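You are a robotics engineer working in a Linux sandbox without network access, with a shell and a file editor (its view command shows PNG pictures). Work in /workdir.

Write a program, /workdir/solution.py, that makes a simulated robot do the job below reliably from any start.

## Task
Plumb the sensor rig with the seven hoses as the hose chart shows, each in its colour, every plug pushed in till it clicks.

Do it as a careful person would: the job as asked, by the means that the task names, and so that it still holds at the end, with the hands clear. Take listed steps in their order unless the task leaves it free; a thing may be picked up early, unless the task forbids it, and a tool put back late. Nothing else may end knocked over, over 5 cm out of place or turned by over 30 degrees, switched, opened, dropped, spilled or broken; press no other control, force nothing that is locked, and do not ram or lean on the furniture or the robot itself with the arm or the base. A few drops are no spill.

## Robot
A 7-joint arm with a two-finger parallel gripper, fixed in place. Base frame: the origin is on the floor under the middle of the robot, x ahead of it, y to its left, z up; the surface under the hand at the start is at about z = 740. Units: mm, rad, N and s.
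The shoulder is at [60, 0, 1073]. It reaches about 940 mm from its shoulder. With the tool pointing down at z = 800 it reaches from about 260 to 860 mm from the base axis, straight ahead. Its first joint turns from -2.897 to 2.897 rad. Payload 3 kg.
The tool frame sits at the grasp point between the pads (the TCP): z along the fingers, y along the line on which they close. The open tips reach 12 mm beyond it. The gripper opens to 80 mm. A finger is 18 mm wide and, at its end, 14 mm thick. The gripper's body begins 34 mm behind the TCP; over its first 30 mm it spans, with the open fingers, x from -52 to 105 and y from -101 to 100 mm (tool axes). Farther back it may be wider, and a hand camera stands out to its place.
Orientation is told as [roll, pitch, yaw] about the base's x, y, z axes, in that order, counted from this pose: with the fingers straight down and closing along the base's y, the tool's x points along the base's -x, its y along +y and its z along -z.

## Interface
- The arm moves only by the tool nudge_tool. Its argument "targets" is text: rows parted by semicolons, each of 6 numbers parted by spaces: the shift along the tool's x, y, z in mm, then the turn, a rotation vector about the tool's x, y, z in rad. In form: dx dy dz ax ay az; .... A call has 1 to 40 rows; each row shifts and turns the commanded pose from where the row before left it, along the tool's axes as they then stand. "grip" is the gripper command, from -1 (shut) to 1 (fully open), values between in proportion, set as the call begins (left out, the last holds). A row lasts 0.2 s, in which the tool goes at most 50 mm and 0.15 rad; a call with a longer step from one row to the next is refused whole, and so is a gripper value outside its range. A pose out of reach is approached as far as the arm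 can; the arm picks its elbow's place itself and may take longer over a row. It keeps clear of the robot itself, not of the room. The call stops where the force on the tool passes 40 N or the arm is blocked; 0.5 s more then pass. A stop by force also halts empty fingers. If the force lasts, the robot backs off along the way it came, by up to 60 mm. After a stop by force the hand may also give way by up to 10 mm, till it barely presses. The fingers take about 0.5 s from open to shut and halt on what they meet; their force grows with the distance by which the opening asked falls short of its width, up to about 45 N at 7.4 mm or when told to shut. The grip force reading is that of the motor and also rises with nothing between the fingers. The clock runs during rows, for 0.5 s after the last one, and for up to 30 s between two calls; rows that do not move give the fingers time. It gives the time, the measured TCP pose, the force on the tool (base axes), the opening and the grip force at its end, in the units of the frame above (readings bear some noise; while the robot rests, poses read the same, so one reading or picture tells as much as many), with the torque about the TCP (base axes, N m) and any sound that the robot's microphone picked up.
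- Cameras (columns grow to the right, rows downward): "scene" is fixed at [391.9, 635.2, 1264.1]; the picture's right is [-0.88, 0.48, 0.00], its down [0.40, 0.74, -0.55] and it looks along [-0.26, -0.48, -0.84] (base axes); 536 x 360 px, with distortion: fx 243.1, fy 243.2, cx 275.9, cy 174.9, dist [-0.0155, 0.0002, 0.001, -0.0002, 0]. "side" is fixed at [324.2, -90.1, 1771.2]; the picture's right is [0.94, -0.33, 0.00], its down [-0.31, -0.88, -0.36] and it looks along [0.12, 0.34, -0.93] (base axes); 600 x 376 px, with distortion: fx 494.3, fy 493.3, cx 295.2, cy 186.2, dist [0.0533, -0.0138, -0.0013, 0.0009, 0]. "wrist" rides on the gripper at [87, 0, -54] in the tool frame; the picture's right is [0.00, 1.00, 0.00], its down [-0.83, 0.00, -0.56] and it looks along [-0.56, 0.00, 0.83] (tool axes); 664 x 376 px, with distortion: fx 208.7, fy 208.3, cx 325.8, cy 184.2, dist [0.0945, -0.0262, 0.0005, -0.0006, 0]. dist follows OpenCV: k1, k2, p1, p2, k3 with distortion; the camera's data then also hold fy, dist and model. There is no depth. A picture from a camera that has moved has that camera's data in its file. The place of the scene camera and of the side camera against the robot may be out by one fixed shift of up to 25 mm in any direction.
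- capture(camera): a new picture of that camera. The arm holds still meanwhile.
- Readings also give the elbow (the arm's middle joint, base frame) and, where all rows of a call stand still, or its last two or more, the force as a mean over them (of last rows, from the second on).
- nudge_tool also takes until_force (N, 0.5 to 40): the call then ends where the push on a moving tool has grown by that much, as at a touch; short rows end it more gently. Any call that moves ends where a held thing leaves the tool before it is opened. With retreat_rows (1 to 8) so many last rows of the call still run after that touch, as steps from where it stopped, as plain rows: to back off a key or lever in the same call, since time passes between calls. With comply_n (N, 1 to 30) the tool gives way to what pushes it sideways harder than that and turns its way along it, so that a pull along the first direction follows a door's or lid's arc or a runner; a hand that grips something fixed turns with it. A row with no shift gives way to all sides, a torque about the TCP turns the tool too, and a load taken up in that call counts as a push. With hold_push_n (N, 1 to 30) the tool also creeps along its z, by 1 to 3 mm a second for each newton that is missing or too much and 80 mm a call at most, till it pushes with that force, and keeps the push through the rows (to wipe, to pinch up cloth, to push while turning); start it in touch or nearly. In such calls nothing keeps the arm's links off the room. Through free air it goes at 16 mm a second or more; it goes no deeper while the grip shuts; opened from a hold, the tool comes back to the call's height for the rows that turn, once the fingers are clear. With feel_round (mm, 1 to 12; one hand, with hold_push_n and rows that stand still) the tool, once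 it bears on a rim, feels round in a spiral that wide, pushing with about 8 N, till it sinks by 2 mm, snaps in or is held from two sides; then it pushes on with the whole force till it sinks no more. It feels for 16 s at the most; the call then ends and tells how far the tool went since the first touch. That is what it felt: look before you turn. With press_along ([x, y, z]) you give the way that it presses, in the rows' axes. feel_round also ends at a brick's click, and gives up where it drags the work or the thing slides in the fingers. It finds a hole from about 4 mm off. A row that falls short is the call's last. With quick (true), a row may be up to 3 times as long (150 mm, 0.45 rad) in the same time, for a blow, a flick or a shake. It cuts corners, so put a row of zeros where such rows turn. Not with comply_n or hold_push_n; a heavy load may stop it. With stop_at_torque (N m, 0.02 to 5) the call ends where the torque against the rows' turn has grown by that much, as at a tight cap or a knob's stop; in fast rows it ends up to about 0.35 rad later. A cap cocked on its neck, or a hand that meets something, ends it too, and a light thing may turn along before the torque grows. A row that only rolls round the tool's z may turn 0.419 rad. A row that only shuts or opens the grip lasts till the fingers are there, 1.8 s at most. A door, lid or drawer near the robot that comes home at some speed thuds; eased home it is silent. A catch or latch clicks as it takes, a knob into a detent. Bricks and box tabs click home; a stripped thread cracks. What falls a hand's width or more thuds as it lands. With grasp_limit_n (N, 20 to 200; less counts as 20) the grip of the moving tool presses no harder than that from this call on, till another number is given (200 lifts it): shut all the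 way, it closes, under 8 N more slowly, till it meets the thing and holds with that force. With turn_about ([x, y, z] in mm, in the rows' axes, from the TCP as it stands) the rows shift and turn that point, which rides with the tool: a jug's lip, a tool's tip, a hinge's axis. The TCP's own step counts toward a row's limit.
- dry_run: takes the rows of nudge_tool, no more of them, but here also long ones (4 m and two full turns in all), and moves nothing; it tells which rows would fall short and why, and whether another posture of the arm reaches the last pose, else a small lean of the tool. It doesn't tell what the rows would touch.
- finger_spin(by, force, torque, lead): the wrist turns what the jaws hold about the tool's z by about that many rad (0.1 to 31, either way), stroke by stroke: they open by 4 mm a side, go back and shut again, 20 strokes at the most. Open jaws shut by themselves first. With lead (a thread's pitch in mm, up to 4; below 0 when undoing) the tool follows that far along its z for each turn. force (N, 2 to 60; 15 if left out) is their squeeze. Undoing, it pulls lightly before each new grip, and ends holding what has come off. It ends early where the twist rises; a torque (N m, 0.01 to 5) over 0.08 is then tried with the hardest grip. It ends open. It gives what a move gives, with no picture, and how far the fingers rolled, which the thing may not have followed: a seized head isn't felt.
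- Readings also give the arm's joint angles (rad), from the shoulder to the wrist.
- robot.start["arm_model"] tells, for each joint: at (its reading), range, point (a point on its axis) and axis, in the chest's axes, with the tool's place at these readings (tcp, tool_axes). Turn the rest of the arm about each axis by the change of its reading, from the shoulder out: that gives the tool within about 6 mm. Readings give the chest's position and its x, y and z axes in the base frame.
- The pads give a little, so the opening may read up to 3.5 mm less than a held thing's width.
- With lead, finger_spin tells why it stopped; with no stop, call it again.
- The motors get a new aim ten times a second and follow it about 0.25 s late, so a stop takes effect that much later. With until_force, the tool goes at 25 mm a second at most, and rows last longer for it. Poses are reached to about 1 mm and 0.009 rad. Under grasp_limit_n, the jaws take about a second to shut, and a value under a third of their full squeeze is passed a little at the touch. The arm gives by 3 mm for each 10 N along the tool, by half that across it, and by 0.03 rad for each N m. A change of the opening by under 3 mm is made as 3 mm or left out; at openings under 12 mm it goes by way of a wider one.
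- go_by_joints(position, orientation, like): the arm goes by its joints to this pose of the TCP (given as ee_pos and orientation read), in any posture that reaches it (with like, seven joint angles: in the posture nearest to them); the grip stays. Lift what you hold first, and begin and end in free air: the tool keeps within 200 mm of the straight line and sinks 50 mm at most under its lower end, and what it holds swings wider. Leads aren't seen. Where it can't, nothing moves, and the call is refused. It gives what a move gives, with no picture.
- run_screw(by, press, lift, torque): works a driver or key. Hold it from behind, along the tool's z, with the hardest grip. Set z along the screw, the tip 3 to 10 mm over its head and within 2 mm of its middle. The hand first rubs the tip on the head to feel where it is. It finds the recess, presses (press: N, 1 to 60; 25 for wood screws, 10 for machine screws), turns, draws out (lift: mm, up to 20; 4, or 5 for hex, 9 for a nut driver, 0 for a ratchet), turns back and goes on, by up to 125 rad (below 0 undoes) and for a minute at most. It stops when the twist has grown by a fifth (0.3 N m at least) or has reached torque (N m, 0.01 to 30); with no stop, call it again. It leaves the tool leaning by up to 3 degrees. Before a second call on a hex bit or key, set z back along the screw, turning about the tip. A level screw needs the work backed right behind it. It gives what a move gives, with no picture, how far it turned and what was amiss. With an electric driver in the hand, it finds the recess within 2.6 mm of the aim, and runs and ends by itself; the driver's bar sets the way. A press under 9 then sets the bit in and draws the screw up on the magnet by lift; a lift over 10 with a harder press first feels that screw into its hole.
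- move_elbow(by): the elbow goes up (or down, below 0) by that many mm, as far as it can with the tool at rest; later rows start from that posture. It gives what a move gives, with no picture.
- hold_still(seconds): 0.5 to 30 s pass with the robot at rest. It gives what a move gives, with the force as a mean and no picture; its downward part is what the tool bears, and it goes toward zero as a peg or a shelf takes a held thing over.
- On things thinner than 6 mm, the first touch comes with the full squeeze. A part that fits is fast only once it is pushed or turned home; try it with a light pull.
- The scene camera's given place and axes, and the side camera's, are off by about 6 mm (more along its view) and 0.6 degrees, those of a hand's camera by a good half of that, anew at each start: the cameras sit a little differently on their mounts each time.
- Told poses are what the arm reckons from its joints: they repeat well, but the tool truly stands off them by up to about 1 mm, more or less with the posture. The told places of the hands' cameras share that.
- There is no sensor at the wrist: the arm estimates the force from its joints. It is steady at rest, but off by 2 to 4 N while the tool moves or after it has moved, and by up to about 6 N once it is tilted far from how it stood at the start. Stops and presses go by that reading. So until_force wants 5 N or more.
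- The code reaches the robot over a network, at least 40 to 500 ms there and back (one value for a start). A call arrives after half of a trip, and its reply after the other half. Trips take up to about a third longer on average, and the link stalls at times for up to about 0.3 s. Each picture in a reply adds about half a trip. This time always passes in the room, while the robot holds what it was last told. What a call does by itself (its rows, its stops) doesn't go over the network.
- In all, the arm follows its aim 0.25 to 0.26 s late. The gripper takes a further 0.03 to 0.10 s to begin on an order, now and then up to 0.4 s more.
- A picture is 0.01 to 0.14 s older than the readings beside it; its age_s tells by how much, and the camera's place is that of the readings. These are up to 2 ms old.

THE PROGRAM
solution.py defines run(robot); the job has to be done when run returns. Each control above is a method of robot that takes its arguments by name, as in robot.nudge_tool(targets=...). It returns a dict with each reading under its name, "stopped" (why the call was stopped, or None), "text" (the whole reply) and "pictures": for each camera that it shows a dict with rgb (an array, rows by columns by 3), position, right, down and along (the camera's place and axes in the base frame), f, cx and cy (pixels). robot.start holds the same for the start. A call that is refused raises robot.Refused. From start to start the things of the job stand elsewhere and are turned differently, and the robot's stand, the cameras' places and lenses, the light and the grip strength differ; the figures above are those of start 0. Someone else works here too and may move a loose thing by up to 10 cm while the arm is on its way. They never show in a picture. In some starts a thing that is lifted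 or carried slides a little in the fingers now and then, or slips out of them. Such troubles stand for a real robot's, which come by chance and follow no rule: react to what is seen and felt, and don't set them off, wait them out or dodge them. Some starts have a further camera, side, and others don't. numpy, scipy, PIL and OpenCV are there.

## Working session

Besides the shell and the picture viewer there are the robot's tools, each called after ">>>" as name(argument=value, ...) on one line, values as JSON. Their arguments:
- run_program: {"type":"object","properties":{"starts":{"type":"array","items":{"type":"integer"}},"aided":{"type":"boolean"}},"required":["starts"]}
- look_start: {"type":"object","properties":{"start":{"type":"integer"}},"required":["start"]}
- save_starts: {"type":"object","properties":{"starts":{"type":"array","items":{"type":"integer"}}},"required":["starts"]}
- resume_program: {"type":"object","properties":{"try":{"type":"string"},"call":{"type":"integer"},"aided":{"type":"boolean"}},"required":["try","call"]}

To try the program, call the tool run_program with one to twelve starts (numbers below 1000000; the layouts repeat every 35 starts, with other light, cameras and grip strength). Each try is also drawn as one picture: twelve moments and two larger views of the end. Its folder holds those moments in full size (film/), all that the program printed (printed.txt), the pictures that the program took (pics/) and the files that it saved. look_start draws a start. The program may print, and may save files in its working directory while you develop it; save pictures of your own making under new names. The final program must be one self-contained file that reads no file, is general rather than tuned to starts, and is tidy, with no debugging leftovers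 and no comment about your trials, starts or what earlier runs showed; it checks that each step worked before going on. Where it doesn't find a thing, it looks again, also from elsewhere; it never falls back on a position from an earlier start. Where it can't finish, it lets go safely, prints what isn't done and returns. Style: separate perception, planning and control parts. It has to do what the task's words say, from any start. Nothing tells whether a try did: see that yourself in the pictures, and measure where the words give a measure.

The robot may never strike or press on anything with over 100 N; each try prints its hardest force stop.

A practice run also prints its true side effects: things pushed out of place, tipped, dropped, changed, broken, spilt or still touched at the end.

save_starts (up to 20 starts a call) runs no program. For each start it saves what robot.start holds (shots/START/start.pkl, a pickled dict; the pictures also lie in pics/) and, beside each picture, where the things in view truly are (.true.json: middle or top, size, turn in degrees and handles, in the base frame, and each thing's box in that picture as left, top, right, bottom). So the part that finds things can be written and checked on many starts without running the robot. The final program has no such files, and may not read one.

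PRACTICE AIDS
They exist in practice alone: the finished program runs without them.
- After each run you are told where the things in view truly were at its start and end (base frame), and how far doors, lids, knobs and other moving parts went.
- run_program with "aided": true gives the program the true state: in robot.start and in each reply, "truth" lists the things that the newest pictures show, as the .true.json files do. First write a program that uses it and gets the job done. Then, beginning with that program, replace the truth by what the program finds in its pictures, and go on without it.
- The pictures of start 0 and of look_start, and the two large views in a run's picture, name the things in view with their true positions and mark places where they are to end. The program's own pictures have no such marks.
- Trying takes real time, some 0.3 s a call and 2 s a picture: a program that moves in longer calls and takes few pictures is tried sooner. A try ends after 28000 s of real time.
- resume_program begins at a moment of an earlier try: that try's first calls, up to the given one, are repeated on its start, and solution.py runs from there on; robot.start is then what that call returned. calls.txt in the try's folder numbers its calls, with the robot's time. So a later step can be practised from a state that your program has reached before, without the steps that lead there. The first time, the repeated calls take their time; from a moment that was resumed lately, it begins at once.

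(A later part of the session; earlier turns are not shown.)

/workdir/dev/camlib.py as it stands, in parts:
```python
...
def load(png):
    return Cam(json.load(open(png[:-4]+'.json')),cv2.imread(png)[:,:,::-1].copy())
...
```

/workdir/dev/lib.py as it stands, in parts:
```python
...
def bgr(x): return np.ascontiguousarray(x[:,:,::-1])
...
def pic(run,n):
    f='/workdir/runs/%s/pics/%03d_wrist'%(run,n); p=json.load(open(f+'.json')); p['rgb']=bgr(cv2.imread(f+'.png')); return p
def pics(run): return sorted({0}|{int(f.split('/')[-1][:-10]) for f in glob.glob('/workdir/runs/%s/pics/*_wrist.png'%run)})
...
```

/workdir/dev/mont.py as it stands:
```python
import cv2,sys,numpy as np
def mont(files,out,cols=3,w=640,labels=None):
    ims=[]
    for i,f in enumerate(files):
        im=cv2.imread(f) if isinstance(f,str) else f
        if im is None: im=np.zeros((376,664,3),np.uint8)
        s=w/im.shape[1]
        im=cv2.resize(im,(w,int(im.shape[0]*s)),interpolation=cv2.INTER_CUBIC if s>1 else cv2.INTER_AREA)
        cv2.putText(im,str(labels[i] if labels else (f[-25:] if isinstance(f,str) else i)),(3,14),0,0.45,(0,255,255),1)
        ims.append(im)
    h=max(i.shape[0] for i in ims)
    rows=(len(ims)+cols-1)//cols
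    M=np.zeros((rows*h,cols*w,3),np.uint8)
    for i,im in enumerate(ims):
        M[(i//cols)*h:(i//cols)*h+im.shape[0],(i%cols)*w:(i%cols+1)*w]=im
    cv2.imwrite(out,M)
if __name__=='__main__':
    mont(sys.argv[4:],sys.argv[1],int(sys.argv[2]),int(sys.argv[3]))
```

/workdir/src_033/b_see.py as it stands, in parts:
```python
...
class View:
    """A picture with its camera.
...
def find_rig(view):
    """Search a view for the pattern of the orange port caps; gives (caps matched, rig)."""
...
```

>>> run_program(starts=[42,44,45,47,48,49,50,51,52,54,123,104], aided=true)

```text
start 42: the program ran to its end; ended at 2126 s after 1124 calls; force stops 2, the hardest at 40 N; side effects: none; picture: runs/034_start42/film.png
truly, at the start (base frame, mm): red hose middle [260.0, 433.0, 751.0]; red hose plug middle [296.0, 346.0, 754.0], turned 34.0 degrees; red hose plug middle [327.0, 368.0, 754.0], turned -146.0 degrees; white hose middle [807.0, 20.0, 751.0]; white hose plug middle [731.0, 76.0, 754.0], turned -138.0 degrees; white hose plug middle [760.0, 101.0, 754.0], turned 41.0 degrees; white hose middle [739.0, -40.0, 751.0]; white hose plug middle [664.0, 16.0, 754.0], turned -138.0 degrees; white hose plug middle [693.0, 42.0, 754.0], turned 41.0 degrees; white hose middle [672.0, -99.0, 751.0]; white hose plug middle [597.0, -43.0, 754.0], turned -138.0 degrees; white hose plug middle [625.0, -18.0, 754.0], turned 41.0 degrees; yellow hose middle [200.0, 392.0, 751.0]; yellow hose plug middle [236.0, 306.0, 754.0], turned -144.0 degrees; yellow hose plug middle [267.0, 327.0, 754.0], turned -144.0 degrees; green hose middle [379.0, 513.0, 751.0]
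truly, at the end (base frame, mm): red hose middle [531.0, 194.0, 824.0]; red hose plug middle [455.0, 269.0, 806.0], turned 160.0 degrees; red hose plug middle [592.0, 107.0, 795.0], turned 154.0 degrees; white hose middle [491.0, 274.0, 843.0]; white hose plug middle [506.0, 324.0, 819.0], turned 58.0 degrees; white hose plug middle [554.0, 270.0, 810.0], turned -166.0 degrees; white hose middle [554.0, 183.0, 816.0]; white hose plug middle [657.0, 152.0, 809.0], turned 112.0 degrees; white hose plug middle [456.0, 220.0, 806.0], turned 120.0 degrees; white hose middle [590.0, 185.0, 824.0]; white hose plug middle [585.0, 235.0, 809.0], turned -78.0 degrees; white hose plug middle [625.0, 188.0, 810.0], turned 23.0 degrees; yellow hose middle [541.0, 134.0, 839.0]; yellow hose plug middle [504.0, 213.0, 805.0], turned 171.0 degrees; yellow hose plug middle [510.0, 111.0, 796.0], turned -27.0 degrees; green hose middle [470.0, 150.0, 838.0]
seated 1234ABCDEFGHPV

start 44: the program ran to its end; ended at 1528 s after 762 calls; force stops 0; side effects: none; picture: runs/034_start44/film.png
truly, at the start (base frame, mm): red hose middle [248.0, 480.0, 751.0]; red hose plug middle [313.0, 412.0, 754.0], turned 55.0 degrees; red hose plug middle [335.0, 443.0, 754.0], turned -124.0 degrees; white hose middle [805.0, 115.0, 751.0]; white hose plug middle [726.0, 166.0, 754.0], turned -134.0 degrees; white hose plug middle [753.0, 193.0, 754.0], turned 45.0 degrees; white hose middle [741.0, 51.0, 751.0]; white hose plug middle [662.0, 102.0, 754.0], turned -134.0 degrees; white hose plug middle [689.0, 129.0, 754.0], turned 45.0 degrees; white hose middle [678.0, -13.0, 751.0]; white hose plug middle [599.0, 38.0, 754.0], turned -134.0 degrees; white hose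 plug middle [626.0, 65.0, 754.0], turned 45.0 degrees; yellow hose middle [207.0, 420.0, 751.0]; yellow hose plug middle [273.0, 353.0, 754.0], turned -123.0 degrees; yellow hose plug middle [294.0, 384.0, 754.0], turned -123.0 degrees; green hose middle [330.0, 598.0, 751.0]
truly, at the end (base frame, mm): red hose middle [541.0, 267.0, 821.0]; red hose plug middle [461.0, 339.0, 806.0], turned 136.0 degrees; red hose plug middle [619.0, 196.0, 797.0], turned 178.0 degrees; white hose middle [665.0, 319.0, 841.0]; white hose plug middle [641.0, 281.0, 810.0], turned -152.0 degrees; white hose plug middle [595.0, 322.0, 810.0], turned 130.0 degrees; white hose middle [573.0, 280.0, 817.0]; white hose plug middle [677.0, 250.0, 810.0], turned 117.0 degrees; white hose plug middle [468.0, 289.0, 806.0], turned 132.0 degrees; white hose middle [564.0, 408.0, 856.0]; white hose plug middle [558.0, 354.0, 810.0], turned 126.0 degrees; white hose plug middle [505.0, 400.0, 820.0], turned -87.0 degrees; yellow hose middle [570.0, 246.0, 825.0]; yellow hose plug middle [539.0, 189.0, 796.0], turned -11.0 degrees; yellow hose plug middle [518.0, 289.0, 806.0], turned -13.0 degrees; green hose middle [492.0, 221.0, 840.0]
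seated 1234ABCDEFGHPV

start 45: the program ran to its end; ended at 1385 s after 782 calls; force stops 1, the hardest at 40 N; side effects: none; picture: runs/034_start45/film.png
truly, at the start (base frame, mm): red hose middle [505.0, 155.0, 751.0]; red hose plug middle [501.0, 61.0, 754.0], turned 9.0 degrees; red hose plug middle [538.0, 67.0, 754.0], turned -170.0 degrees; white hose middle [648.0, -513.0, 751.0]; white hose plug middle [633.0, -420.0, 754.0], turned 178.0 degrees; white hose plug middle [671.0, -422.0, 754.0], turned -3.0 degrees; white hose middle [558.0, -509.0, 751.0]; white hose plug middle [544.0, -416.0, 754.0], turned 178.0 degrees; white hose plug middle [582.0, -418.0, 754.0], turned -3.0 degrees; white hose middle [468.0, -504.0, 751.0]; white hose plug middle [454.0, -411.0, 754.0], turned 178.0 degrees; white hose plug middle [492.0, -413.0, 754.0], turned -3.0 degrees; yellow hose middle [433.0, 142.0, 751.0]; yellow hose plug middle [430.0, 49.0, 754.0], turned -169.0 degrees; yellow hose plug middle [467.0, 55.0, 754.0], turned -169.0 degrees; green hose middle [647.0, 177.0, 751.0]
truly, at the end (base frame, mm): red hose middle [557.0, -203.0, 827.0]; red hose plug middle [557.0, -99.0, 806.0], turned 96.0 degrees; red hose plug middle [560.0, -311.0, 796.0], turned 133.0 degrees; white hose middle [677.0, -261.0, 836.0]; white hose plug middle [637.0, -270.0, 810.0], turned 153.0 degrees; white hose plug middle [636.0, -208.0, 810.0], turned 82.0 degrees; white hose middle [580.0, -230.0, 811.0]; white hose plug middle [639.0, -317.0, 809.0], turned 147.0 degrees; white hose plug middle [526.0, -137.0, 805.0], turned 62.0 degrees; white hose middle [668.0, -99.0, 862.0]; white hose plug middle [634.0, -160.0, 810.0],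 turned -101.0 degrees; white hose plug middle [632.0, -89.0, 819.0], turned -132.0 degrees; yellow hose middle [564.0, -244.0, 845.0]; yellow hose plug middle [500.0, -257.0, 798.0], turned -62.0 degrees; yellow hose plug middle [560.0, -175.0, 806.0], turned -66.0 degrees; green hose middle [496.0, -203.0, 839.0]
seated 1234ABCDEFGHPV

start 47: the program ran to its end; ended at 1554 s after 834 calls; force stops 0; side effects: none; picture: runs/034_start47/film.png
truly, at the start (base frame, mm): red hose middle [337.0, 414.0, 751.0]; red hose plug middle [384.0, 332.0, 754.0], turned 42.0 degrees; red hose plug middle [412.0, 358.0, 754.0], turned -138.0 degrees; white hose middle [881.0, 38.0, 751.0]; white hose plug middle [800.0, 85.0, 754.0], turned -131.0 degrees; white hose plug middle [825.0, 113.0, 754.0], turned 48.0 degrees; white hose middle [822.0, -29.0, 751.0]; white hose plug middle [740.0, 18.0, 754.0], turned -131.0 degrees; white hose plug middle [765.0, 46.0, 754.0], turned 48.0 degrees; white hose middle [762.0, -96.0, 751.0]; white hose plug middle [680.0, -49.0, 754.0], turned -131.0 degrees; white hose plug middle [706.0, -21.0, 754.0], turned 48.0 degrees; yellow hose middle [283.0, 365.0, 751.0]; yellow hose plug middle [331.0, 284.0, 754.0], turned -136.0 degrees; yellow hose plug middle [359.0, 310.0, 754.0], turned -137.0 degrees; green hose middle [444.0, 510.0, 751.0]
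truly, at the end (base frame, mm): red hose middle [595.0, 195.0, 838.0]; red hose plug middle [519.0, 271.0, 807.0], turned 136.0 degrees; red hose plug middle [680.0, 131.0, 795.0], turned 166.0 degrees; white hose middle [544.0, 312.0, 859.0]; white hose plug middle [562.0, 333.0, 820.0], turned 1.0 degrees; white hose plug middle [617.0, 288.0, 810.0], turned -164.0 degrees; white hose middle [725.0, 249.0, 855.0]; white hose plug middle [701.0, 217.0, 810.0], turned -152.0 degrees; white hose plug middle [653.0, 256.0, 810.0], turned 105.0 degrees; white hose middle [630.0, 202.0, 814.0]; white hose plug middle [737.0, 186.0, 809.0], turned 112.0 degrees; white hose plug middle [528.0, 222.0, 805.0], turned 114.0 degrees; yellow hose middle [552.0, 142.0, 839.0]; yellow hose plug middle [600.0, 123.0, 796.0], turned -70.0 degrees; yellow hose plug middle [577.0, 222.0, 805.0], turned -10.0 degrees; green hose middle [556.0, 154.0, 842.0]
seated 1234ABCDEFGHPV

start 48: the program ran to its end; ended at 1427 s after 773 calls; force stops 0; side effects: none; picture: runs/034_start48/film.png
truly, at the start (base frame, mm): red hose middle [288.0, 398.0, 751.0]; red hose plug middle [333.0, 316.0, 754.0], turned 40.0 degrees; red hose plug middle [362.0, 340.0, 754.0], turned -139.0 degrees; white hose middle [838.0, 12.0, 751.0]; white hose plug middle [761.0, 67.0, 754.0], turned -136.0 degrees; white hose plug middle [789.0, 93.0, 754.0], turned 43.0 degrees; white hose middle [772.0, -49.0, 751.0]; white hose plug middle [695.0, 5.0, 754.0], turned -136.0 degrees; white hose plug middle [723.0, 31.0, 754.0], turned 43.0 degrees; white hose middle [706.0, -110.0, 751.0]; white hose plug middle [629.0, -56.0, 754.0], turned -136.0 degrees; white hose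 plug middle [657.0, -30.0, 754.0], turned 43.0 degrees; yellow hose middle [233.0, 351.0, 751.0]; yellow hose plug middle [278.0, 269.0, 754.0], turned -138.0 degrees; yellow hose plug middle [307.0, 294.0, 754.0], turned -138.0 degrees; green hose middle [398.0, 491.0, 751.0]
truly, at the end (base frame, mm): red hose middle [595.0, 198.0, 821.0]; red hose plug middle [518.0, 271.0, 805.0], turned 149.0 degrees; red hose plug middle [670.0, 122.0, 795.0], turned 168.0 degrees; white hose middle [720.0, 235.0, 828.0]; white hose plug middle [696.0, 206.0, 810.0], turned -168.0 degrees; white hose plug middle [651.0, 249.0, 809.0], turned 122.0 degrees; white hose middle [628.0, 209.0, 815.0]; white hose plug middle [730.0, 173.0, 810.0], turned 100.0 degrees; white hose plug middle [523.0, 222.0, 805.0], turned 119.0 degrees; white hose middle [589.0, 348.0, 878.0]; white hose plug middle [616.0, 282.0, 810.0], turned -18.0 degrees; white hose plug middle [564.0, 330.0, 821.0], turned -93.0 degrees; yellow hose middle [623.0, 174.0, 827.0]; yellow hose plug middle [589.0, 119.0, 796.0], turned -22.0 degrees; yellow hose plug middle [573.0, 219.0, 807.0], turned -27.0 degrees; green hose middle [538.0, 147.0, 841.0]
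seated 1234ABCDEFGHPV

start 49: the program ran to its end; ended at 13 s after 14 calls; force stops 0; side effects: none; picture: runs/034_start49/film.png
truly, at the start (base frame, mm): red hose middle [191.0, 459.0, 751.0]; red hose plug middle [256.0, 391.0, 754.0], turned 55.0 degrees; red hose plug middle [277.0, 423.0, 754.0], turned -124.0 degrees; white hose middle [781.0, 51.0, 751.0]; white hose plug middle [703.0, 103.0, 754.0], turned -135.0 degrees; white hose plug middle [730.0, 130.0, 754.0], turned 44.0 degrees; white hose middle [717.0, -12.0, 751.0]; white hose plug middle [639.0, 40.0, 754.0], turned -135.0 degrees; white hose plug middle [666.0, 67.0, 754.0], turned 44.0 degrees; white hose middle [652.0, -75.0, 751.0]; white hose plug middle [574.0, -23.0, 754.0], turned -135.0 degrees; white hose plug middle [601.0, 4.0, 754.0], turned 44.0 degrees; yellow hose middle [150.0, 399.0, 751.0]; yellow hose plug middle [215.0, 332.0, 754.0], turned -123.0 degrees; yellow hose plug middle [236.0, 363.0, 754.0], turned -123.0 degrees; green hose middle [273.0, 578.0, 751.0]
truly, at the end (base frame, mm): red hose middle [191.0, 459.0, 751.0]; red hose plug middle [256.0, 391.0, 754.0], turned 55.0 degrees; red hose plug middle [277.0, 423.0, 754.0], turned -124.0 degrees; white hose middle [781.0, 51.0, 751.0]; white hose plug middle [703.0, 103.0, 754.0], turned -135.0 degrees; white hose plug middle [730.0, 130.0, 754.0], turned 44.0 degrees; white hose middle [717.0, -12.0, 751.0]; white hose plug middle [639.0, 40.0, 754.0], turned -135.0 degrees; white hose plug middle [666.0, 67.0, 754.0], turned 44.0 degrees; white hose middle [652.0, -75.0, 751.0]; white hose plug middle [574.0, -23.0, 754.0], turned -135.0 degrees; white hose plug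 middle [601.0, 4.0, 754.0], turned 44.0 degrees; yellow hose middle [150.0, 399.0, 751.0]; yellow hose plug middle [215.0, 332.0, 754.0], turned -123.0 degrees; yellow hose plug middle [236.0, 363.0, 754.0], turned -123.0 degrees; green hose middle [273.0, 578.0, 751.0]
giving up: the rig's ports were not made out
not done: the white hose from F to G
not done: the white hose from H to V
not done: the blue hose from 4 to A
not done: the yellow hose from 2 to C
not done: the red hose from 1 to B
not done: the green hose from 3 to D
not done: the white hose from P to E
seated

start 50: the program ran to its end; ended at 1379 s after 831 calls; force stops 0; side effects: none; picture: runs/034_start50/film.png
truly, at the start (base frame, mm): red hose middle [583.0, 228.0, 751.0]; red hose plug middle [562.0, 136.0, 754.0], turned -2.0 degrees; red hose plug middle [600.0, 135.0, 754.0], turned 179.0 degrees; white hose middle [697.0, -444.0, 751.0]; white hose plug middle [682.0, -351.0, 754.0], turned 179.0 degrees; white hose plug middle [720.0, -353.0, 754.0], turned -2.0 degrees; white hose middle [608.0, -440.0, 751.0]; white hose plug middle [592.0, -348.0, 754.0], turned 179.0 degrees; white hose plug middle [630.0, -349.0, 754.0], turned -2.0 degrees; white hose middle [518.0, -437.0, 751.0]; white hose plug middle [502.0, -344.0, 754.0], turned 179.0 degrees; white hose plug middle [540.0, -346.0, 754.0], turned -2.0 degrees; yellow hose middle [511.0, 229.0, 751.0]; yellow hose plug middle [490.0, 138.0, 754.0], turned -180.0 degrees; yellow hose plug middle [528.0, 137.0, 754.0], turned 180.0 degrees; green hose middle [727.0, 224.0, 751.0]
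truly, at the end (base frame, mm): red hose middle [656.0, -118.0, 827.0]; red hose plug middle [664.0, -12.0, 807.0], turned 140.0 degrees; red hose plug middle [616.0, -219.0, 797.0], turned 95.0 degrees; white hose middle [740.0, -201.0, 828.0]; white hose plug middle [701.0, -198.0, 810.0], turned 138.0 degrees; white hose plug middle [714.0, -137.0, 810.0], turned 74.0 degrees; white hose middle [651.0, -154.0, 827.0]; white hose plug middle [692.0, -244.0, 810.0], turned 151.0 degrees; white hose plug middle [625.0, -43.0, 806.0], turned 51.0 degrees; white hose middle [774.0, -68.0, 853.0]; white hose plug middle [725.0, -90.0, 811.0], turned 63.0 degrees; white hose plug middle [739.0, -21.0, 820.0], turned -150.0 degrees; yellow hose middle [592.0, -93.0, 814.0]; yellow hose plug middle [571.0, -153.0, 795.0], turned -76.0 degrees; yellow hose plug middle [649.0, -87.0, 806.0], turned -169.0 degrees; green hose middle [577.0, -96.0, 839.0]
seated 1234ABCDEFGHPV

start 51: the program ran to its end; ended at 1493 s after 800 calls; force stops 0; side effects: none; picture: runs/034_start51/film.png
truly, at the start (base frame, mm): red hose middle [588.0, 249.0, 751.0]; red hose plug middle [558.0, 160.0, 754.0], turned -8.0 degrees; red hose plug middle [595.0, 156.0, 754.0], turned 173.0 degrees; white hose middle [710.0, -454.0, 751.0]; white hose plug middle [690.0, -362.0, 754.0], turned -179.0 degrees; white hose plug middle [728.0, -362.0, 754.0], turned 0.0 degrees; white hose middle [620.0, -455.0, 751.0]; white hose plug middle [600.0, -363.0, 754.0], turned -179.0 degrees; white hose plug middle [638.0, -363.0, 754.0], turned 0.0 degrees; white hose middle [530.0, -456.0, 751.0]; white hose plug middle [510.0, -364.0, 754.0], turned -179.0 degrees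; white hose plug middle [548.0, -363.0, 754.0], turned 0.0 degrees; yellow hose middle [516.0, 258.0, 751.0]; yellow hose plug middle [486.0, 169.0, 754.0], turned 175.0 degrees; yellow hose plug middle [524.0, 165.0, 754.0], turned 174.0 degrees; green hose middle [731.0, 231.0, 751.0]
truly, at the end (base frame, mm): red hose middle [662.0, -126.0, 820.0]; red hose plug middle [669.0, -19.0, 807.0], turned 92.0 degrees; red hose plug middle [664.0, -232.0, 796.0], turned 124.0 degrees; white hose middle [784.0, -186.0, 832.0]; white hose plug middle [743.0, -194.0, 810.0], turned 156.0 degrees; white hose plug middle [744.0, -132.0, 810.0], turned 81.0 degrees; white hose middle [673.0, -166.0, 823.0]; white hose plug middle [742.0, -241.0, 810.0], turned 163.0 degrees; white hose plug middle [637.0, -57.0, 807.0], turned 43.0 degrees; white hose middle [791.0, -54.0, 857.0]; white hose plug middle [744.0, -83.0, 811.0], turned -15.0 degrees; white hose plug middle [744.0, -13.0, 820.0], turned -139.0 degrees; yellow hose middle [670.0, -163.0, 823.0]; yellow hose plug middle [607.0, -176.0, 796.0], turned -63.0 degrees; yellow hose plug middle [669.0, -95.0, 806.0], turned -68.0 degrees; green hose middle [601.0, -120.0, 840.0]
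white hose P-E: the grasp missed the barrel
seated 1234ABCDEFGHPV

start 52: the program ran to its end; ended at 1431 s after 765 calls; force stops 0; side effects: none; picture: runs/034_start52/film.png
truly, at the start (base frame, mm): red hose middle [204.0, 454.0, 751.0]; red hose plug middle [259.0, 378.0, 754.0], turned 47.0 degrees; red hose plug middle [285.0, 406.0, 754.0], turned -133.0 degrees; white hose middle [759.0, 54.0, 751.0]; white hose plug middle [692.0, 120.0, 754.0], turned -146.0 degrees; white hose plug middle [724.0, 141.0, 754.0], turned 33.0 degrees; white hose middle [684.0, 5.0, 751.0]; white hose plug middle [617.0, 71.0, 754.0], turned -146.0 degrees; white hose plug middle [649.0, 92.0, 754.0], turned 33.0 degrees; white hose middle [609.0, -45.0, 751.0]; white hose plug middle [542.0, 22.0, 754.0], turned -146.0 degrees; white hose plug middle [574.0, 42.0, 754.0], turned 33.0 degrees; yellow hose middle [155.0, 401.0, 751.0]; yellow hose plug middle [210.0, 325.0, 754.0], turned -131.0 degrees; yellow hose plug middle [236.0, 353.0, 754.0], turned -132.0 degrees; green hose middle [303.0, 559.0, 751.0]
truly, at the end (base frame, mm): red hose middle [509.0, 294.0, 829.0]; red hose plug middle [425.0, 358.0, 805.0], turned -164.0 degrees; red hose plug middle [573.0, 205.0, 796.0], turned 153.0 degrees; white hose middle [617.0, 324.0, 826.0]; white hose plug middle [601.0, 288.0, 811.0], turned -175.0 degrees; white hose plug middle [557.0, 332.0, 810.0], turned 124.0 degrees; white hose middle [534.0, 275.0, 819.0]; white hose plug middle [635.0, 254.0, 810.0], turned 169.0 degrees; white hose plug middle [430.0, 308.0, 806.0], turned 115.0 degrees; white hose middle [487.0, 426.0, 877.0]; white hose plug middle [524.0, 365.0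, 810.0], turned -33.0 degrees; white hose plug middle [473.0, 416.0, 819.0], turned -78.0 degrees; yellow hose middle [454.0, 253.0, 816.0]; yellow hose plug middle [492.0, 203.0, 796.0], turned -23.0 degrees; yellow hose plug middle [479.0, 304.0, 805.0], turned -121.0 degrees; green hose middle [447.0, 238.0, 839.0]
seated 1234ABCDEFGHPV

start 54: the program ran to its end; ended at 1305 s after 798 calls; force stops 0; side effects: none; picture: runs/034_start54/film.png
truly, at the start (base frame, mm): red hose middle [232.0, 492.0, 751.0]; red hose plug middle [277.0, 409.0, 754.0], turned 40.0 degrees; red hose plug middle [306.0, 434.0, 754.0], turned -139.0 degrees; white hose middle [807.0, 100.0, 751.0]; white hose plug middle [730.0, 153.0, 754.0], turned -135.0 degrees; white hose plug middle [757.0, 180.0, 754.0], turned 44.0 degrees; white hose middle [743.0, 38.0, 751.0]; white hose plug middle [665.0, 91.0, 754.0], turned -135.0 degrees; white hose plug middle [692.0, 117.0, 754.0], turned 44.0 degrees; white hose middle [678.0, -24.0, 751.0]; white hose plug middle [600.0, 29.0, 754.0], turned -135.0 degrees; white hose plug middle [628.0, 55.0, 754.0], turned 44.0 degrees; yellow hose middle [177.0, 445.0, 751.0]; yellow hose plug middle [223.0, 363.0, 754.0], turned -138.0 degrees; yellow hose plug middle [251.0, 387.0, 754.0], turned -138.0 degrees; green hose middle [342.0, 585.0, 751.0]
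truly, at the end (base frame, mm): red hose middle [591.0, 311.0, 832.0]; red hose plug middle [513.0, 381.0, 806.0], turned -166.0 degrees; red hose plug middle [650.0, 218.0, 796.0], turned 153.0 degrees; white hose middle [704.0, 331.0, 825.0]; white hose plug middle [684.0, 299.0, 809.0], turned -167.0 degrees; white hose plug middle [643.0, 346.0, 809.0], turned 122.0 degrees; white hose middle [614.0, 287.0, 816.0]; white hose plug middle [715.0, 262.0, 811.0], turned -178.0 degrees; white hose plug middle [514.0, 331.0, 805.0], turned 103.0 degrees; white hose middle [581.0, 446.0, 872.0]; white hose plug middle [612.0, 382.0, 810.0], turned -62.0 degrees; white hose plug middle [566.0, 435.0, 820.0], turned -83.0 degrees; yellow hose middle [530.0, 274.0, 816.0]; yellow hose plug middle [569.0, 222.0, 796.0], turned -10.0 degrees; yellow hose plug middle [563.0, 324.0, 806.0], turned -128.0 degrees; green hose middle [526.0, 260.0, 841.0]
seated 1234ABCDEFGHPV

start 123: the program ran to its end; ended at 1306 s after 756 calls; force stops 0; side effects: none; picture: runs/034_start123/film.png
truly, at the start (base frame, mm): red hose middle [216.0, 448.0, 751.0]; red hose plug middle [262.0, 366.0, 754.0], turned 41.0 degrees; red hose plug middle [291.0, 391.0, 754.0], turned -138.0 degrees; white hose middle [794.0, 70.0, 751.0]; white hose plug middle [715.0, 122.0, 754.0], turned -135.0 degrees; white hose plug middle [742.0, 149.0, 754.0], turned 44.0 degrees; white hose middle [729.0, 7.0, 751.0]; white hose plug middle [651.0, 59.0, 754.0], turned -135.0 degrees; white hose plug middle [678.0, 86.0, 754.0], turned 44.0 degrees; white hose middle [665.0, -56.0, 751.0]; white hose plug middle [587.0, -4.0, 754.0], turned -135.0 degrees; white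 hose plug middle [614.0, 23.0, 754.0], turned 44.0 degrees; yellow hose middle [162.0, 400.0, 751.0]; yellow hose plug middle [208.0, 319.0, 754.0], turned -137.0 degrees; yellow hose plug middle [237.0, 344.0, 754.0], turned -137.0 degrees; green hose middle [324.0, 543.0, 751.0]
truly, at the end (base frame, mm): red hose middle [544.0, 287.0, 833.0]; red hose plug middle [456.0, 346.0, 805.0], turned -169.0 degrees; red hose plug middle [615.0, 205.0, 797.0], turned 154.0 degrees; white hose middle [659.0, 323.0, 832.0]; white hose plug middle [637.0, 290.0, 810.0], turned -161.0 degrees; white hose plug middle [590.0, 330.0, 809.0], turned 131.0 degrees; white hose middle [570.0, 254.0, 825.0]; white hose plug middle [673.0, 259.0, 810.0], turned -154.0 degrees; white hose plug middle [464.0, 297.0, 806.0], turned 91.0 degrees; white hose middle [527.0, 425.0, 881.0]; white hose plug middle [553.0, 362.0, 810.0], turned -34.0 degrees; white hose plug middle [499.0, 408.0, 819.0], turned -97.0 degrees; yellow hose middle [568.0, 253.0, 840.0]; yellow hose plug middle [535.0, 197.0, 795.0], turned -12.0 degrees; yellow hose plug middle [514.0, 296.0, 807.0], turned -2.0 degrees; green hose middle [488.0, 229.0, 841.0]
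seated 1234ABCDEFGHPV

start 104: the program ran to its end; ended at 1311 s after 760 calls; force stops 0; side effects: none; picture: runs/034_start104/film.png
truly, at the start (base frame, mm): red hose middle [282.0, 414.0, 751.0]; red hose plug middle [327.0, 331.0, 754.0], turned 40.0 degrees; red hose plug middle [356.0, 355.0, 754.0], turned -140.0 degrees; white hose middle [847.0, -1.0, 751.0]; white hose plug middle [771.0, 53.0, 754.0], turned -136.0 degrees; white hose plug middle [798.0, 79.0, 754.0], turned 43.0 degrees; white hose middle [781.0, -63.0, 751.0]; white hose plug middle [705.0, -8.0, 754.0], turned -136.0 degrees; white hose plug middle [733.0, 18.0, 754.0], turned 43.0 degrees; white hose middle [715.0, -124.0, 751.0]; white hose plug middle [639.0, -70.0, 754.0], turned -136.0 degrees; white hose plug middle [667.0, -44.0, 754.0], turned 43.0 degrees; yellow hose middle [227.0, 367.0, 751.0]; yellow hose plug middle [271.0, 285.0, 754.0], turned -138.0 degrees; yellow hose plug middle [301.0, 309.0, 754.0], turned -139.0 degrees; green hose middle [393.0, 506.0, 751.0]
truly, at the end (base frame, mm): red hose middle [580.0, 187.0, 833.0]; red hose plug middle [500.0, 249.0, 806.0], turned 162.0 degrees; red hose plug middle [679.0, 134.0, 796.0], turned 167.0 degrees; white hose middle [697.0, 257.0, 825.0]; white hose plug middle [688.0, 222.0, 810.0], turned -165.0 degrees; white hose plug middle [635.0, 254.0, 810.0], turned 141.0 degrees; white hose middle [624.0, 216.0, 830.0]; white hose plug middle [728.0, 196.0, 810.0], turned -171.0 degrees; white hose plug middle [516.0, 202.0, 806.0], turned 31.0 degrees; white hose middle [517.0, 284.0, 853.0]; white hose plug middle [534.0, 316.0, 819.0], turned 10.0 degrees; white hose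 plug middle [594.0, 278.0, 810.0], turned -134.0 degrees; yellow hose middle [624.0, 175.0, 835.0]; yellow hose plug middle [601.0, 114.0, 797.0], turned -4.0 degrees; yellow hose plug middle [565.0, 209.0, 805.0], turned -6.0 degrees; green hose middle [552.0, 139.0, 837.0]
seated 1234ABCDEFGHPV
```

```bash
cd /workdir; cat > /tmp/c4.py <<'E'
exec(open('/workdir/dev/lib.py').read())
run='034_start49'; P=pics(run); print(P, sorted(f.split('/')[-1] for f in glob.glob('runs/%s/pics/*.png'%run)))
T=[]
for cam in ('scene','side','wrist'):
    f='runs/%s/pics/000_%s'%(run,cam)
    try: p=json.load(open(f+'.json'))
    except: continue
    p['rgb']=bgr(cv2.imread(f+'.png')); s,r=find_rig(View(p)); print(cam,s,r.origin,np.degrees(r.yaw))
V=[View(pic(run,n)) for n in P[1:5]]
for v in V:
    s,r=find_rig(v); print(s,r.origin,np.degrees(r.yaw)); T.append(cv2.resize(bgr(v.rgb),None,fx=.7,fy=.7))
cv2.imwrite('view/a.png',np.vstack([np.hstack(T[:2]),np.hstack(T[2:])]))
E
python3 /tmp/c4.py; python3 dev/sm.py 034_start42 | cut -c1-190
```

```text
[0, 4, 8, 11, 14] ['000_scene.png', '000_side.png', '000_wrist.png', '004_wrist.png', '008_wrist.png', '011_wrist.png', '014_wrist.png']
scene 13.704863548278809 [429. 318. 740.] 34.0
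side 12.152033805847168 [432. 291. 740.] 34.0
wrist 12.835810661315918 [423. 297. 740.] 34.0
11.824182510375977 [429. 297. 740.] 34.0
13.85630989074707 [423. 294. 740.] 34.0
13.808550834655762 [429. 285. 740.] 34.0
12.712881088256836 [426. 288. 740.] 34.0
034_start42
80 [-30 -290 15] h91 p-1.6 >G h339 t15 #57 |s-1.0/0.33 k18 ut2 f1.4 2.7 OK4
182 [60 -230 12] h277 r-22(27) p-3.4 p-2.6 p-2.2
   200 plan_set_down Plug([-38 -301 14] h229 r0)
248 [15 -230 13] h267 r-23(32) p-4.2 p-1.2
   262 plan_set_down Plug([-38 -301 14] h229 r0)
312 [9 -228 13] h266 r-22(34) p-5.0 p-1.1
   325 plan_set_down Plug([-38 -301 14] h229 r0)
   327 caught Pose([9 -226 21] h275 t7) F [2.4 -2.3 -0.1]
376 [5 -230 13] h263 r-23(32) p-4.9 p-1.1
   390 plan_set_down Plug([-38 -301 14] h229 r0)
439 [-1 -232 13] h265 r-24(32) p-4.4 p-1.1
   453 plan_set_down Plug([-38 -301 14] h229 r0)
   472 #236 Pose([-36 -300 22] h229 t-15) F [0.3, 1.8, 0.3] 11.8 stopped in row 12: the force on the tool passed its limit at 40 N (
501 [-12 -245 19] h258 r-21(23) p-4.9 p0.5
   515 plan_set_down Plug([-38 -301 14] h229 r0)
564 [-8 -244 19] h258 r-23(23) p-3.7 p-2.6 p-0.0
   582 plan_set_down Plug([-38 -301 14] h229 r0)
630 [0 -234 13] h262 r-24(31) p-5.7 p-0.4
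   644 plan_set_down Plug([-38 -301 14] h229 r0)
693 [-10 -246 19] h256 r-23(23) p-3.1 p-2.8 p-1.2
   711 plan_set_down Plug([-38 -301 14] h229 r0)
766 [24 -292 15] h90 p-0.9 >H h69 t15 #396 |s-0.6/0.49 k83 ut4 f1.5 2.3 OK6
862 [-3 -398 15] h255 p-0.9 >V h119 t20 #443 |s-0.3/0.44 k91 ut1 f0.3 2.4 OK5
953 [72 189 15] h262 p-1.0 >A h129 t20 #493 |s-0.3/0.62 p0.64 k99 u f0.2 2.7 OK5
1053 [47 -363 14] h289 p-1.1 >4 h129 t20 #539 |s-0.9/0.63 k107 u f0.1 2.7 OK5
1142 [-71 207 15] h263 p-1.5 >C h119 t20 #589 |s-0.9/0.60 k115 ut2 f-0.2 2.2 OK5
1241 [-46 -357 14] h275 p-1.2 >2 h359 t20 #635 |s-0.8/0.65 k123 ut4 f0.0 1.9 NO7 t2 Rt2 OK10
1351 [-36 203 15] h263 p-1.3 >1 h299 t20 #700 |s-0.4/0.64 k131 ut1 f0.3 2.6 OK5
1444 [-85 253 16] h103(4) p-2.6 p-0.1 >B h259 t20 #751 |s-0.6/0.68 k140 ut3 f0.5 1.9 NO7 t0 Rt1 OK4
1554 [107 185 14] h263 p-1.1 >3 h279 t20 #813 |s-0.1/0.59 k148 u f0.3 2.9 OK5 (dry1)
1646 [-74 268 16] h78 p-3.4 p-0.1 >D h269 t20 #864 |s-1.0/0.65 k157 u f0.3 2.0 NO7 R OK4
1752 [114 -292 16] h91 p-2.5 p1.0 >P h9 t20 #928 |s0.3/0.40 k166 ut4 f0.7 1.7 NO7 t3 Rt3 OK10
1877 [-40 224 15] h129 p-2.2 p-0.6 >E h219 t20 #993 |s-0.4/0.42 k175 ut1 f0.4 1.4 OK6
1973 [-20 -259 19] h247 r-22(24)
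   1980 #1042 Pose([-21 -260 21] h247 t7) F [-0.5, -0.2, -0.6] 26.6 stopped in row 10: the force on the tool passed its limit at 40 N p-3.9 p-1.4
   1986 plan_set_down Plug([64 -352 14] h259 r0)
2035 [61 -311 16] h272(6) p-0.4 >F h139 t20 #1079 |s0.0/0.46 k192 ut5 f1.0 1.8 NO7 t1 Rt2 OK5
```

View /workdir/view/a.png

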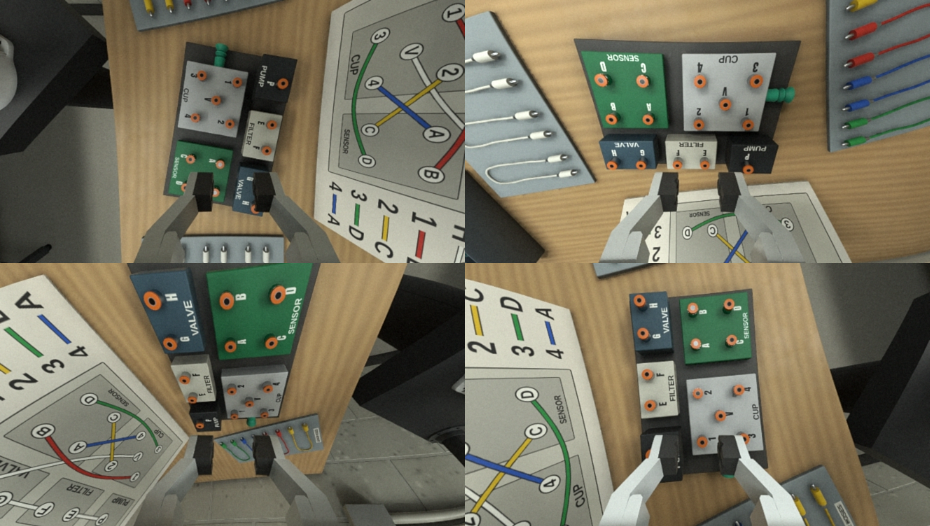

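```bash
cd /workdir; wc src/*.py; cat dev/mk.sh; cat src/a_head.py
```

```text
  199  1059  7684 src/a_head.py
  369  2327 19018 src/b_see.py
  329  2187 16467 src/c_plan.py
  192   967  8903 src/d_arm.py
  619  3427 30882 src/e_job.py
   29    88  2154 src/x_collect.py
  140   534  7480 src/x_log.py
   35    99  6513 src/x_resume.py
 1912 10688 99101 total
cd /workdir; cat src/a_head.py src/b_see.py src/c_plan.py src/d_arm.py src/e_job.py "$@" > solution.py; python3 -m py_compile solution.py && wc -l solution.py
"""Plumb the sensor rig with the seven hoses of the hose chart.

A lying plug is taken by its barrel with the hand leaning back over the hose. At its port the
slanted tip is pressed against the side of the port's post, which turns the plug upright between
the pads; then it is lifted into the hole and pushed home. The far end of the hose is laid out on
a free spot beside the rig, from where it is plugged in the same way.

Units are mm, rad and N, in the robot's base frame unless a name says otherwise.
"""
import itertools
from dataclasses import dataclass, replace

import cv2
import numpy as np
from scipy.optimize import brentq, least_squares, minimize
from scipy.spatial import ConvexHull
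from scipy.spatial.transform import Rotation

# ======================================================================================
# The job and the shapes of its parts
# ======================================================================================

CHART = (("white", "FG"), ("white", "HV"), ("blue", "4A"), ("yellow", "2C"),
         ("red", "1B"), ("green", "3D"), ("white", "PE"))

# The rig's frame: x to its back, y to its left, z up, with the origin on the bench under port V.
PORTS = {"1": (32, 38, 55), "2": (32, -38, 55), "3": (-32, 38, 55), "4": (-32, -38, 55),
         "V": (0, 0, 55), "A": (28, -119.3, 45), "B": (28, -175.4, 45),
         "C": (-30, -119.3, 45), "D": (-30, -175.4, 45), "P": (107.6, 46, 69),
         "E": (107.6, -26, 59), "F": (107.6, -74, 59), "G": (107.6, -136.2, 59),
         "H": (107.6, -184.3, 59)}
# Boxes of the rig as x from, x to, y from, y to, top.
BLOCKS = ((-81, 140, -217, 106, 12), (-65, 54, -62, 62, 40), (-65, 51, -200, -94, 30),
          (70, 127, -205, -115, 44), (70, 127, -93, -7, 44), (69, 128, 16, 92, 54),
          (-21, 5, 62, 106, 41))
POST_RADIUS = 7.6
BENCH_Z = 740.0
MAT = 8.0

# A plug is measured from the middle of its coloured barrel; its tip ends in a ball.
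BARREL_RADIUS, BARREL_HALF, TIP, BALL = 6.5, 12.0, 22.0, 2.6
# The edges of one half of a plug seen from its side, from (along, across) to (along, across).
PLUG_EDGES = np.array([[(21.8, 0), (21, 1.7)], [(19, 2.6), (13.5, 2.6)], [(12.4, 0), (12.4, 2)], [(12.4, 3.8), (12.2, 5.6)],
                       [(11, 6.5), (4, 6.5)], [(3, 6.5), (-11, 6.5)], [(-12.2, 5.8), (-12.4, 4.5)],
                       [(-12.4, 3), (-12.4, 0)], [(-13.5, 3.9), (-19, 3)], [(-20.2, 2), (-20.2, 0)]])

UP = np.array([0.0, 0.0, 1.0])
deg = np.radians


# ======================================================================================
# Geometry
# ======================================================================================

def unit(vector):
    return np.asarray(vector, float) / np.linalg.norm(vector)


def level(heading):
    """The level unit vector with this heading."""
    return np.array([np.cos(heading), np.sin(heading), 0.0])


def heading_of(vector):
    return np.arctan2(vector[1], vector[0])


def wrap(angle):
    return (angle + np.pi) % (2 * np.pi) - np.pi


def tool_axes(heading, tilt):
    """The tool's axes with the camera's side towards `heading` and lowered by `tilt`."""
    ahead = level(heading)
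    x = ahead * np.cos(tilt) - UP * np.sin(tilt)
    z = -UP * np.cos(tilt) - ahead * np.sin(tilt)
    return np.column_stack([x, np.cross(z, x), z])


@dataclass
class Pose:
    """A pose of the tool whose fingers close along a level line."""
    position: np.ndarray
    heading: float
    tilt: float

    @property
    def axes(self):
        return tool_axes(self.heading, self.tilt)

    def to_base(self, points):
        return points @ self.axes.T + self.position

    def to_tool(self, points):
        return (points - self.position) @ self.axes

    def shifted(self, shift):
        return replace(self, position=self.position + shift)

    def at_height(self, z):
        return self.shifted(UP * (z - self.position[2]))

    @staticmethod
    def placing(point_in_tool, point, heading, tilt):
        """The pose that brings a point of the tool to a point of the room."""
        return Pose(point - tool_axes(heading, tilt) @ point_in_tool, heading, tilt)


@dataclass
class Rig:
    origin: np.ndarray
    yaw: float

    @property
    def axes(self):
        return Rotation.from_euler("z", self.yaw).as_matrix()

    def to_base(self, points):
        return np.asarray(points, float) @ self.axes.T + self.origin

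    def to_rig(self, points):
        return (np.asarray(points, float) - self.origin) @ self.axes

    def port(self, name):
        return self.to_base(PORTS[name])

    def floor(self, points):
        """The height of the bench or of the rig's blocks under points."""
        x, y, _ = np.moveaxis(self.to_rig(points), -1, 0)
        tops = [top * ((x > x0) & (x < x1) & (y > y0) & (y < y1)) for x0, x1, y0, y1, top in BLOCKS]
        return self.origin[2] + np.max(tops, axis=0)


@dataclass
class Plug:
    """The middle of a plug's barrel and the direction of its tip."""
    centre: np.ndarray
    axis: np.ndarray


@dataclass
class Hold:
    """How a plug sits in the hand: the middle of its barrel in the tool's frame, and the angle
    by which the hand leans back over the hose from standing square on the plug."""
    centre: np.ndarray
    lean: float

    @property
    def axis(self):
        return np.array([np.cos(self.lean), 0.0, np.sin(self.lean)])

    @property
    def ball(self):
        return self.centre + (TIP - BALL) * self.axis

    @property
    def pivot(self):
        """The plug turns about the point where it leaves the pads at their rear edge."""
        return self.centre - self.axis * min(BARREL_HALF, (self.centre[0] + 8) / max(0.05, self.axis[0]))

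    @property
    def sound(self):
        """Whether the barrel sticks out far enough to be plugged in, and is still held firmly."""
        return -1.5 < (self.centre - self.pivot) @ self.axis and self.centre @ self.axis < 17

    def turned_to(self, ball):
        """The hold after the plug has turned between the pads till its tip is at this point."""
        way = ball - self.pivot
        turned = Hold(np.zeros(3), np.arctan2(way[2], way[0]))
        return replace(turned, centre=ball - turned.ball)

    def upright(self, tilt):
        """The hold after the plug has been turned to hang straight down from a hand with this tilt."""
        down = np.array([np.sin(tilt), 0.0, np.cos(tilt)])
        return self.turned_to(self.pivot + down * np.linalg.norm(self.ball - self.pivot))


def prism(profile, y_from, y_to):
    return np.array([(x, y, z) for x, z in profile for y in (y_from, y_to)], float)


def finger_corners(opening):
    """Corner points of the two fingers in the tool's frame."""
    half = opening / 2
    finger = np.vstack([prism([(-9, 12), (9, 12)], half, half + 14), prism([(-11, -34), (11, -34)], half, half + 36)])
    return [finger, finger * [1, -1, 1]]


HAND = (prism([(21, -34), (-21, -34), (32, -95), (-32, -95), (32, -126), (-32, -126)], -102, 102),
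        prism([(-52, -45), (-20, -45), (-52, -95), (-20, -95)], -23, 23),
        prism([(97, -47), (77, -61), (90, -80), (110, -66)], -22, 22),
        prism([(90, -63), (93, -72), (28, -92), (30, -101)], -10, 10),
        np.array([55 * level(angle) + [0, 0, z] for angle in deg(np.arange(0, 360, 45)) for z in (-126, -320)]))
PALM_EDGE = np.array([(x, y, z) for x, z in ((22, -33), (22, -45), (-21, -33)) for y in range(-100, 101, 10)], float)
SHOULDER = np.array([60.0, 0.0, 1073.0])
UPPER_ARM, FOREARM, WRIST = 327.0, 393.0, 207.0
WRIST_STOP = deg(135)   # the middle of the angles that the last joint cannot take
CAMERA, CAMERA_LOOKS = np.array([87.0, 0.0, -54.0]), np.array([-0.56, 0.0, 0.83])
```

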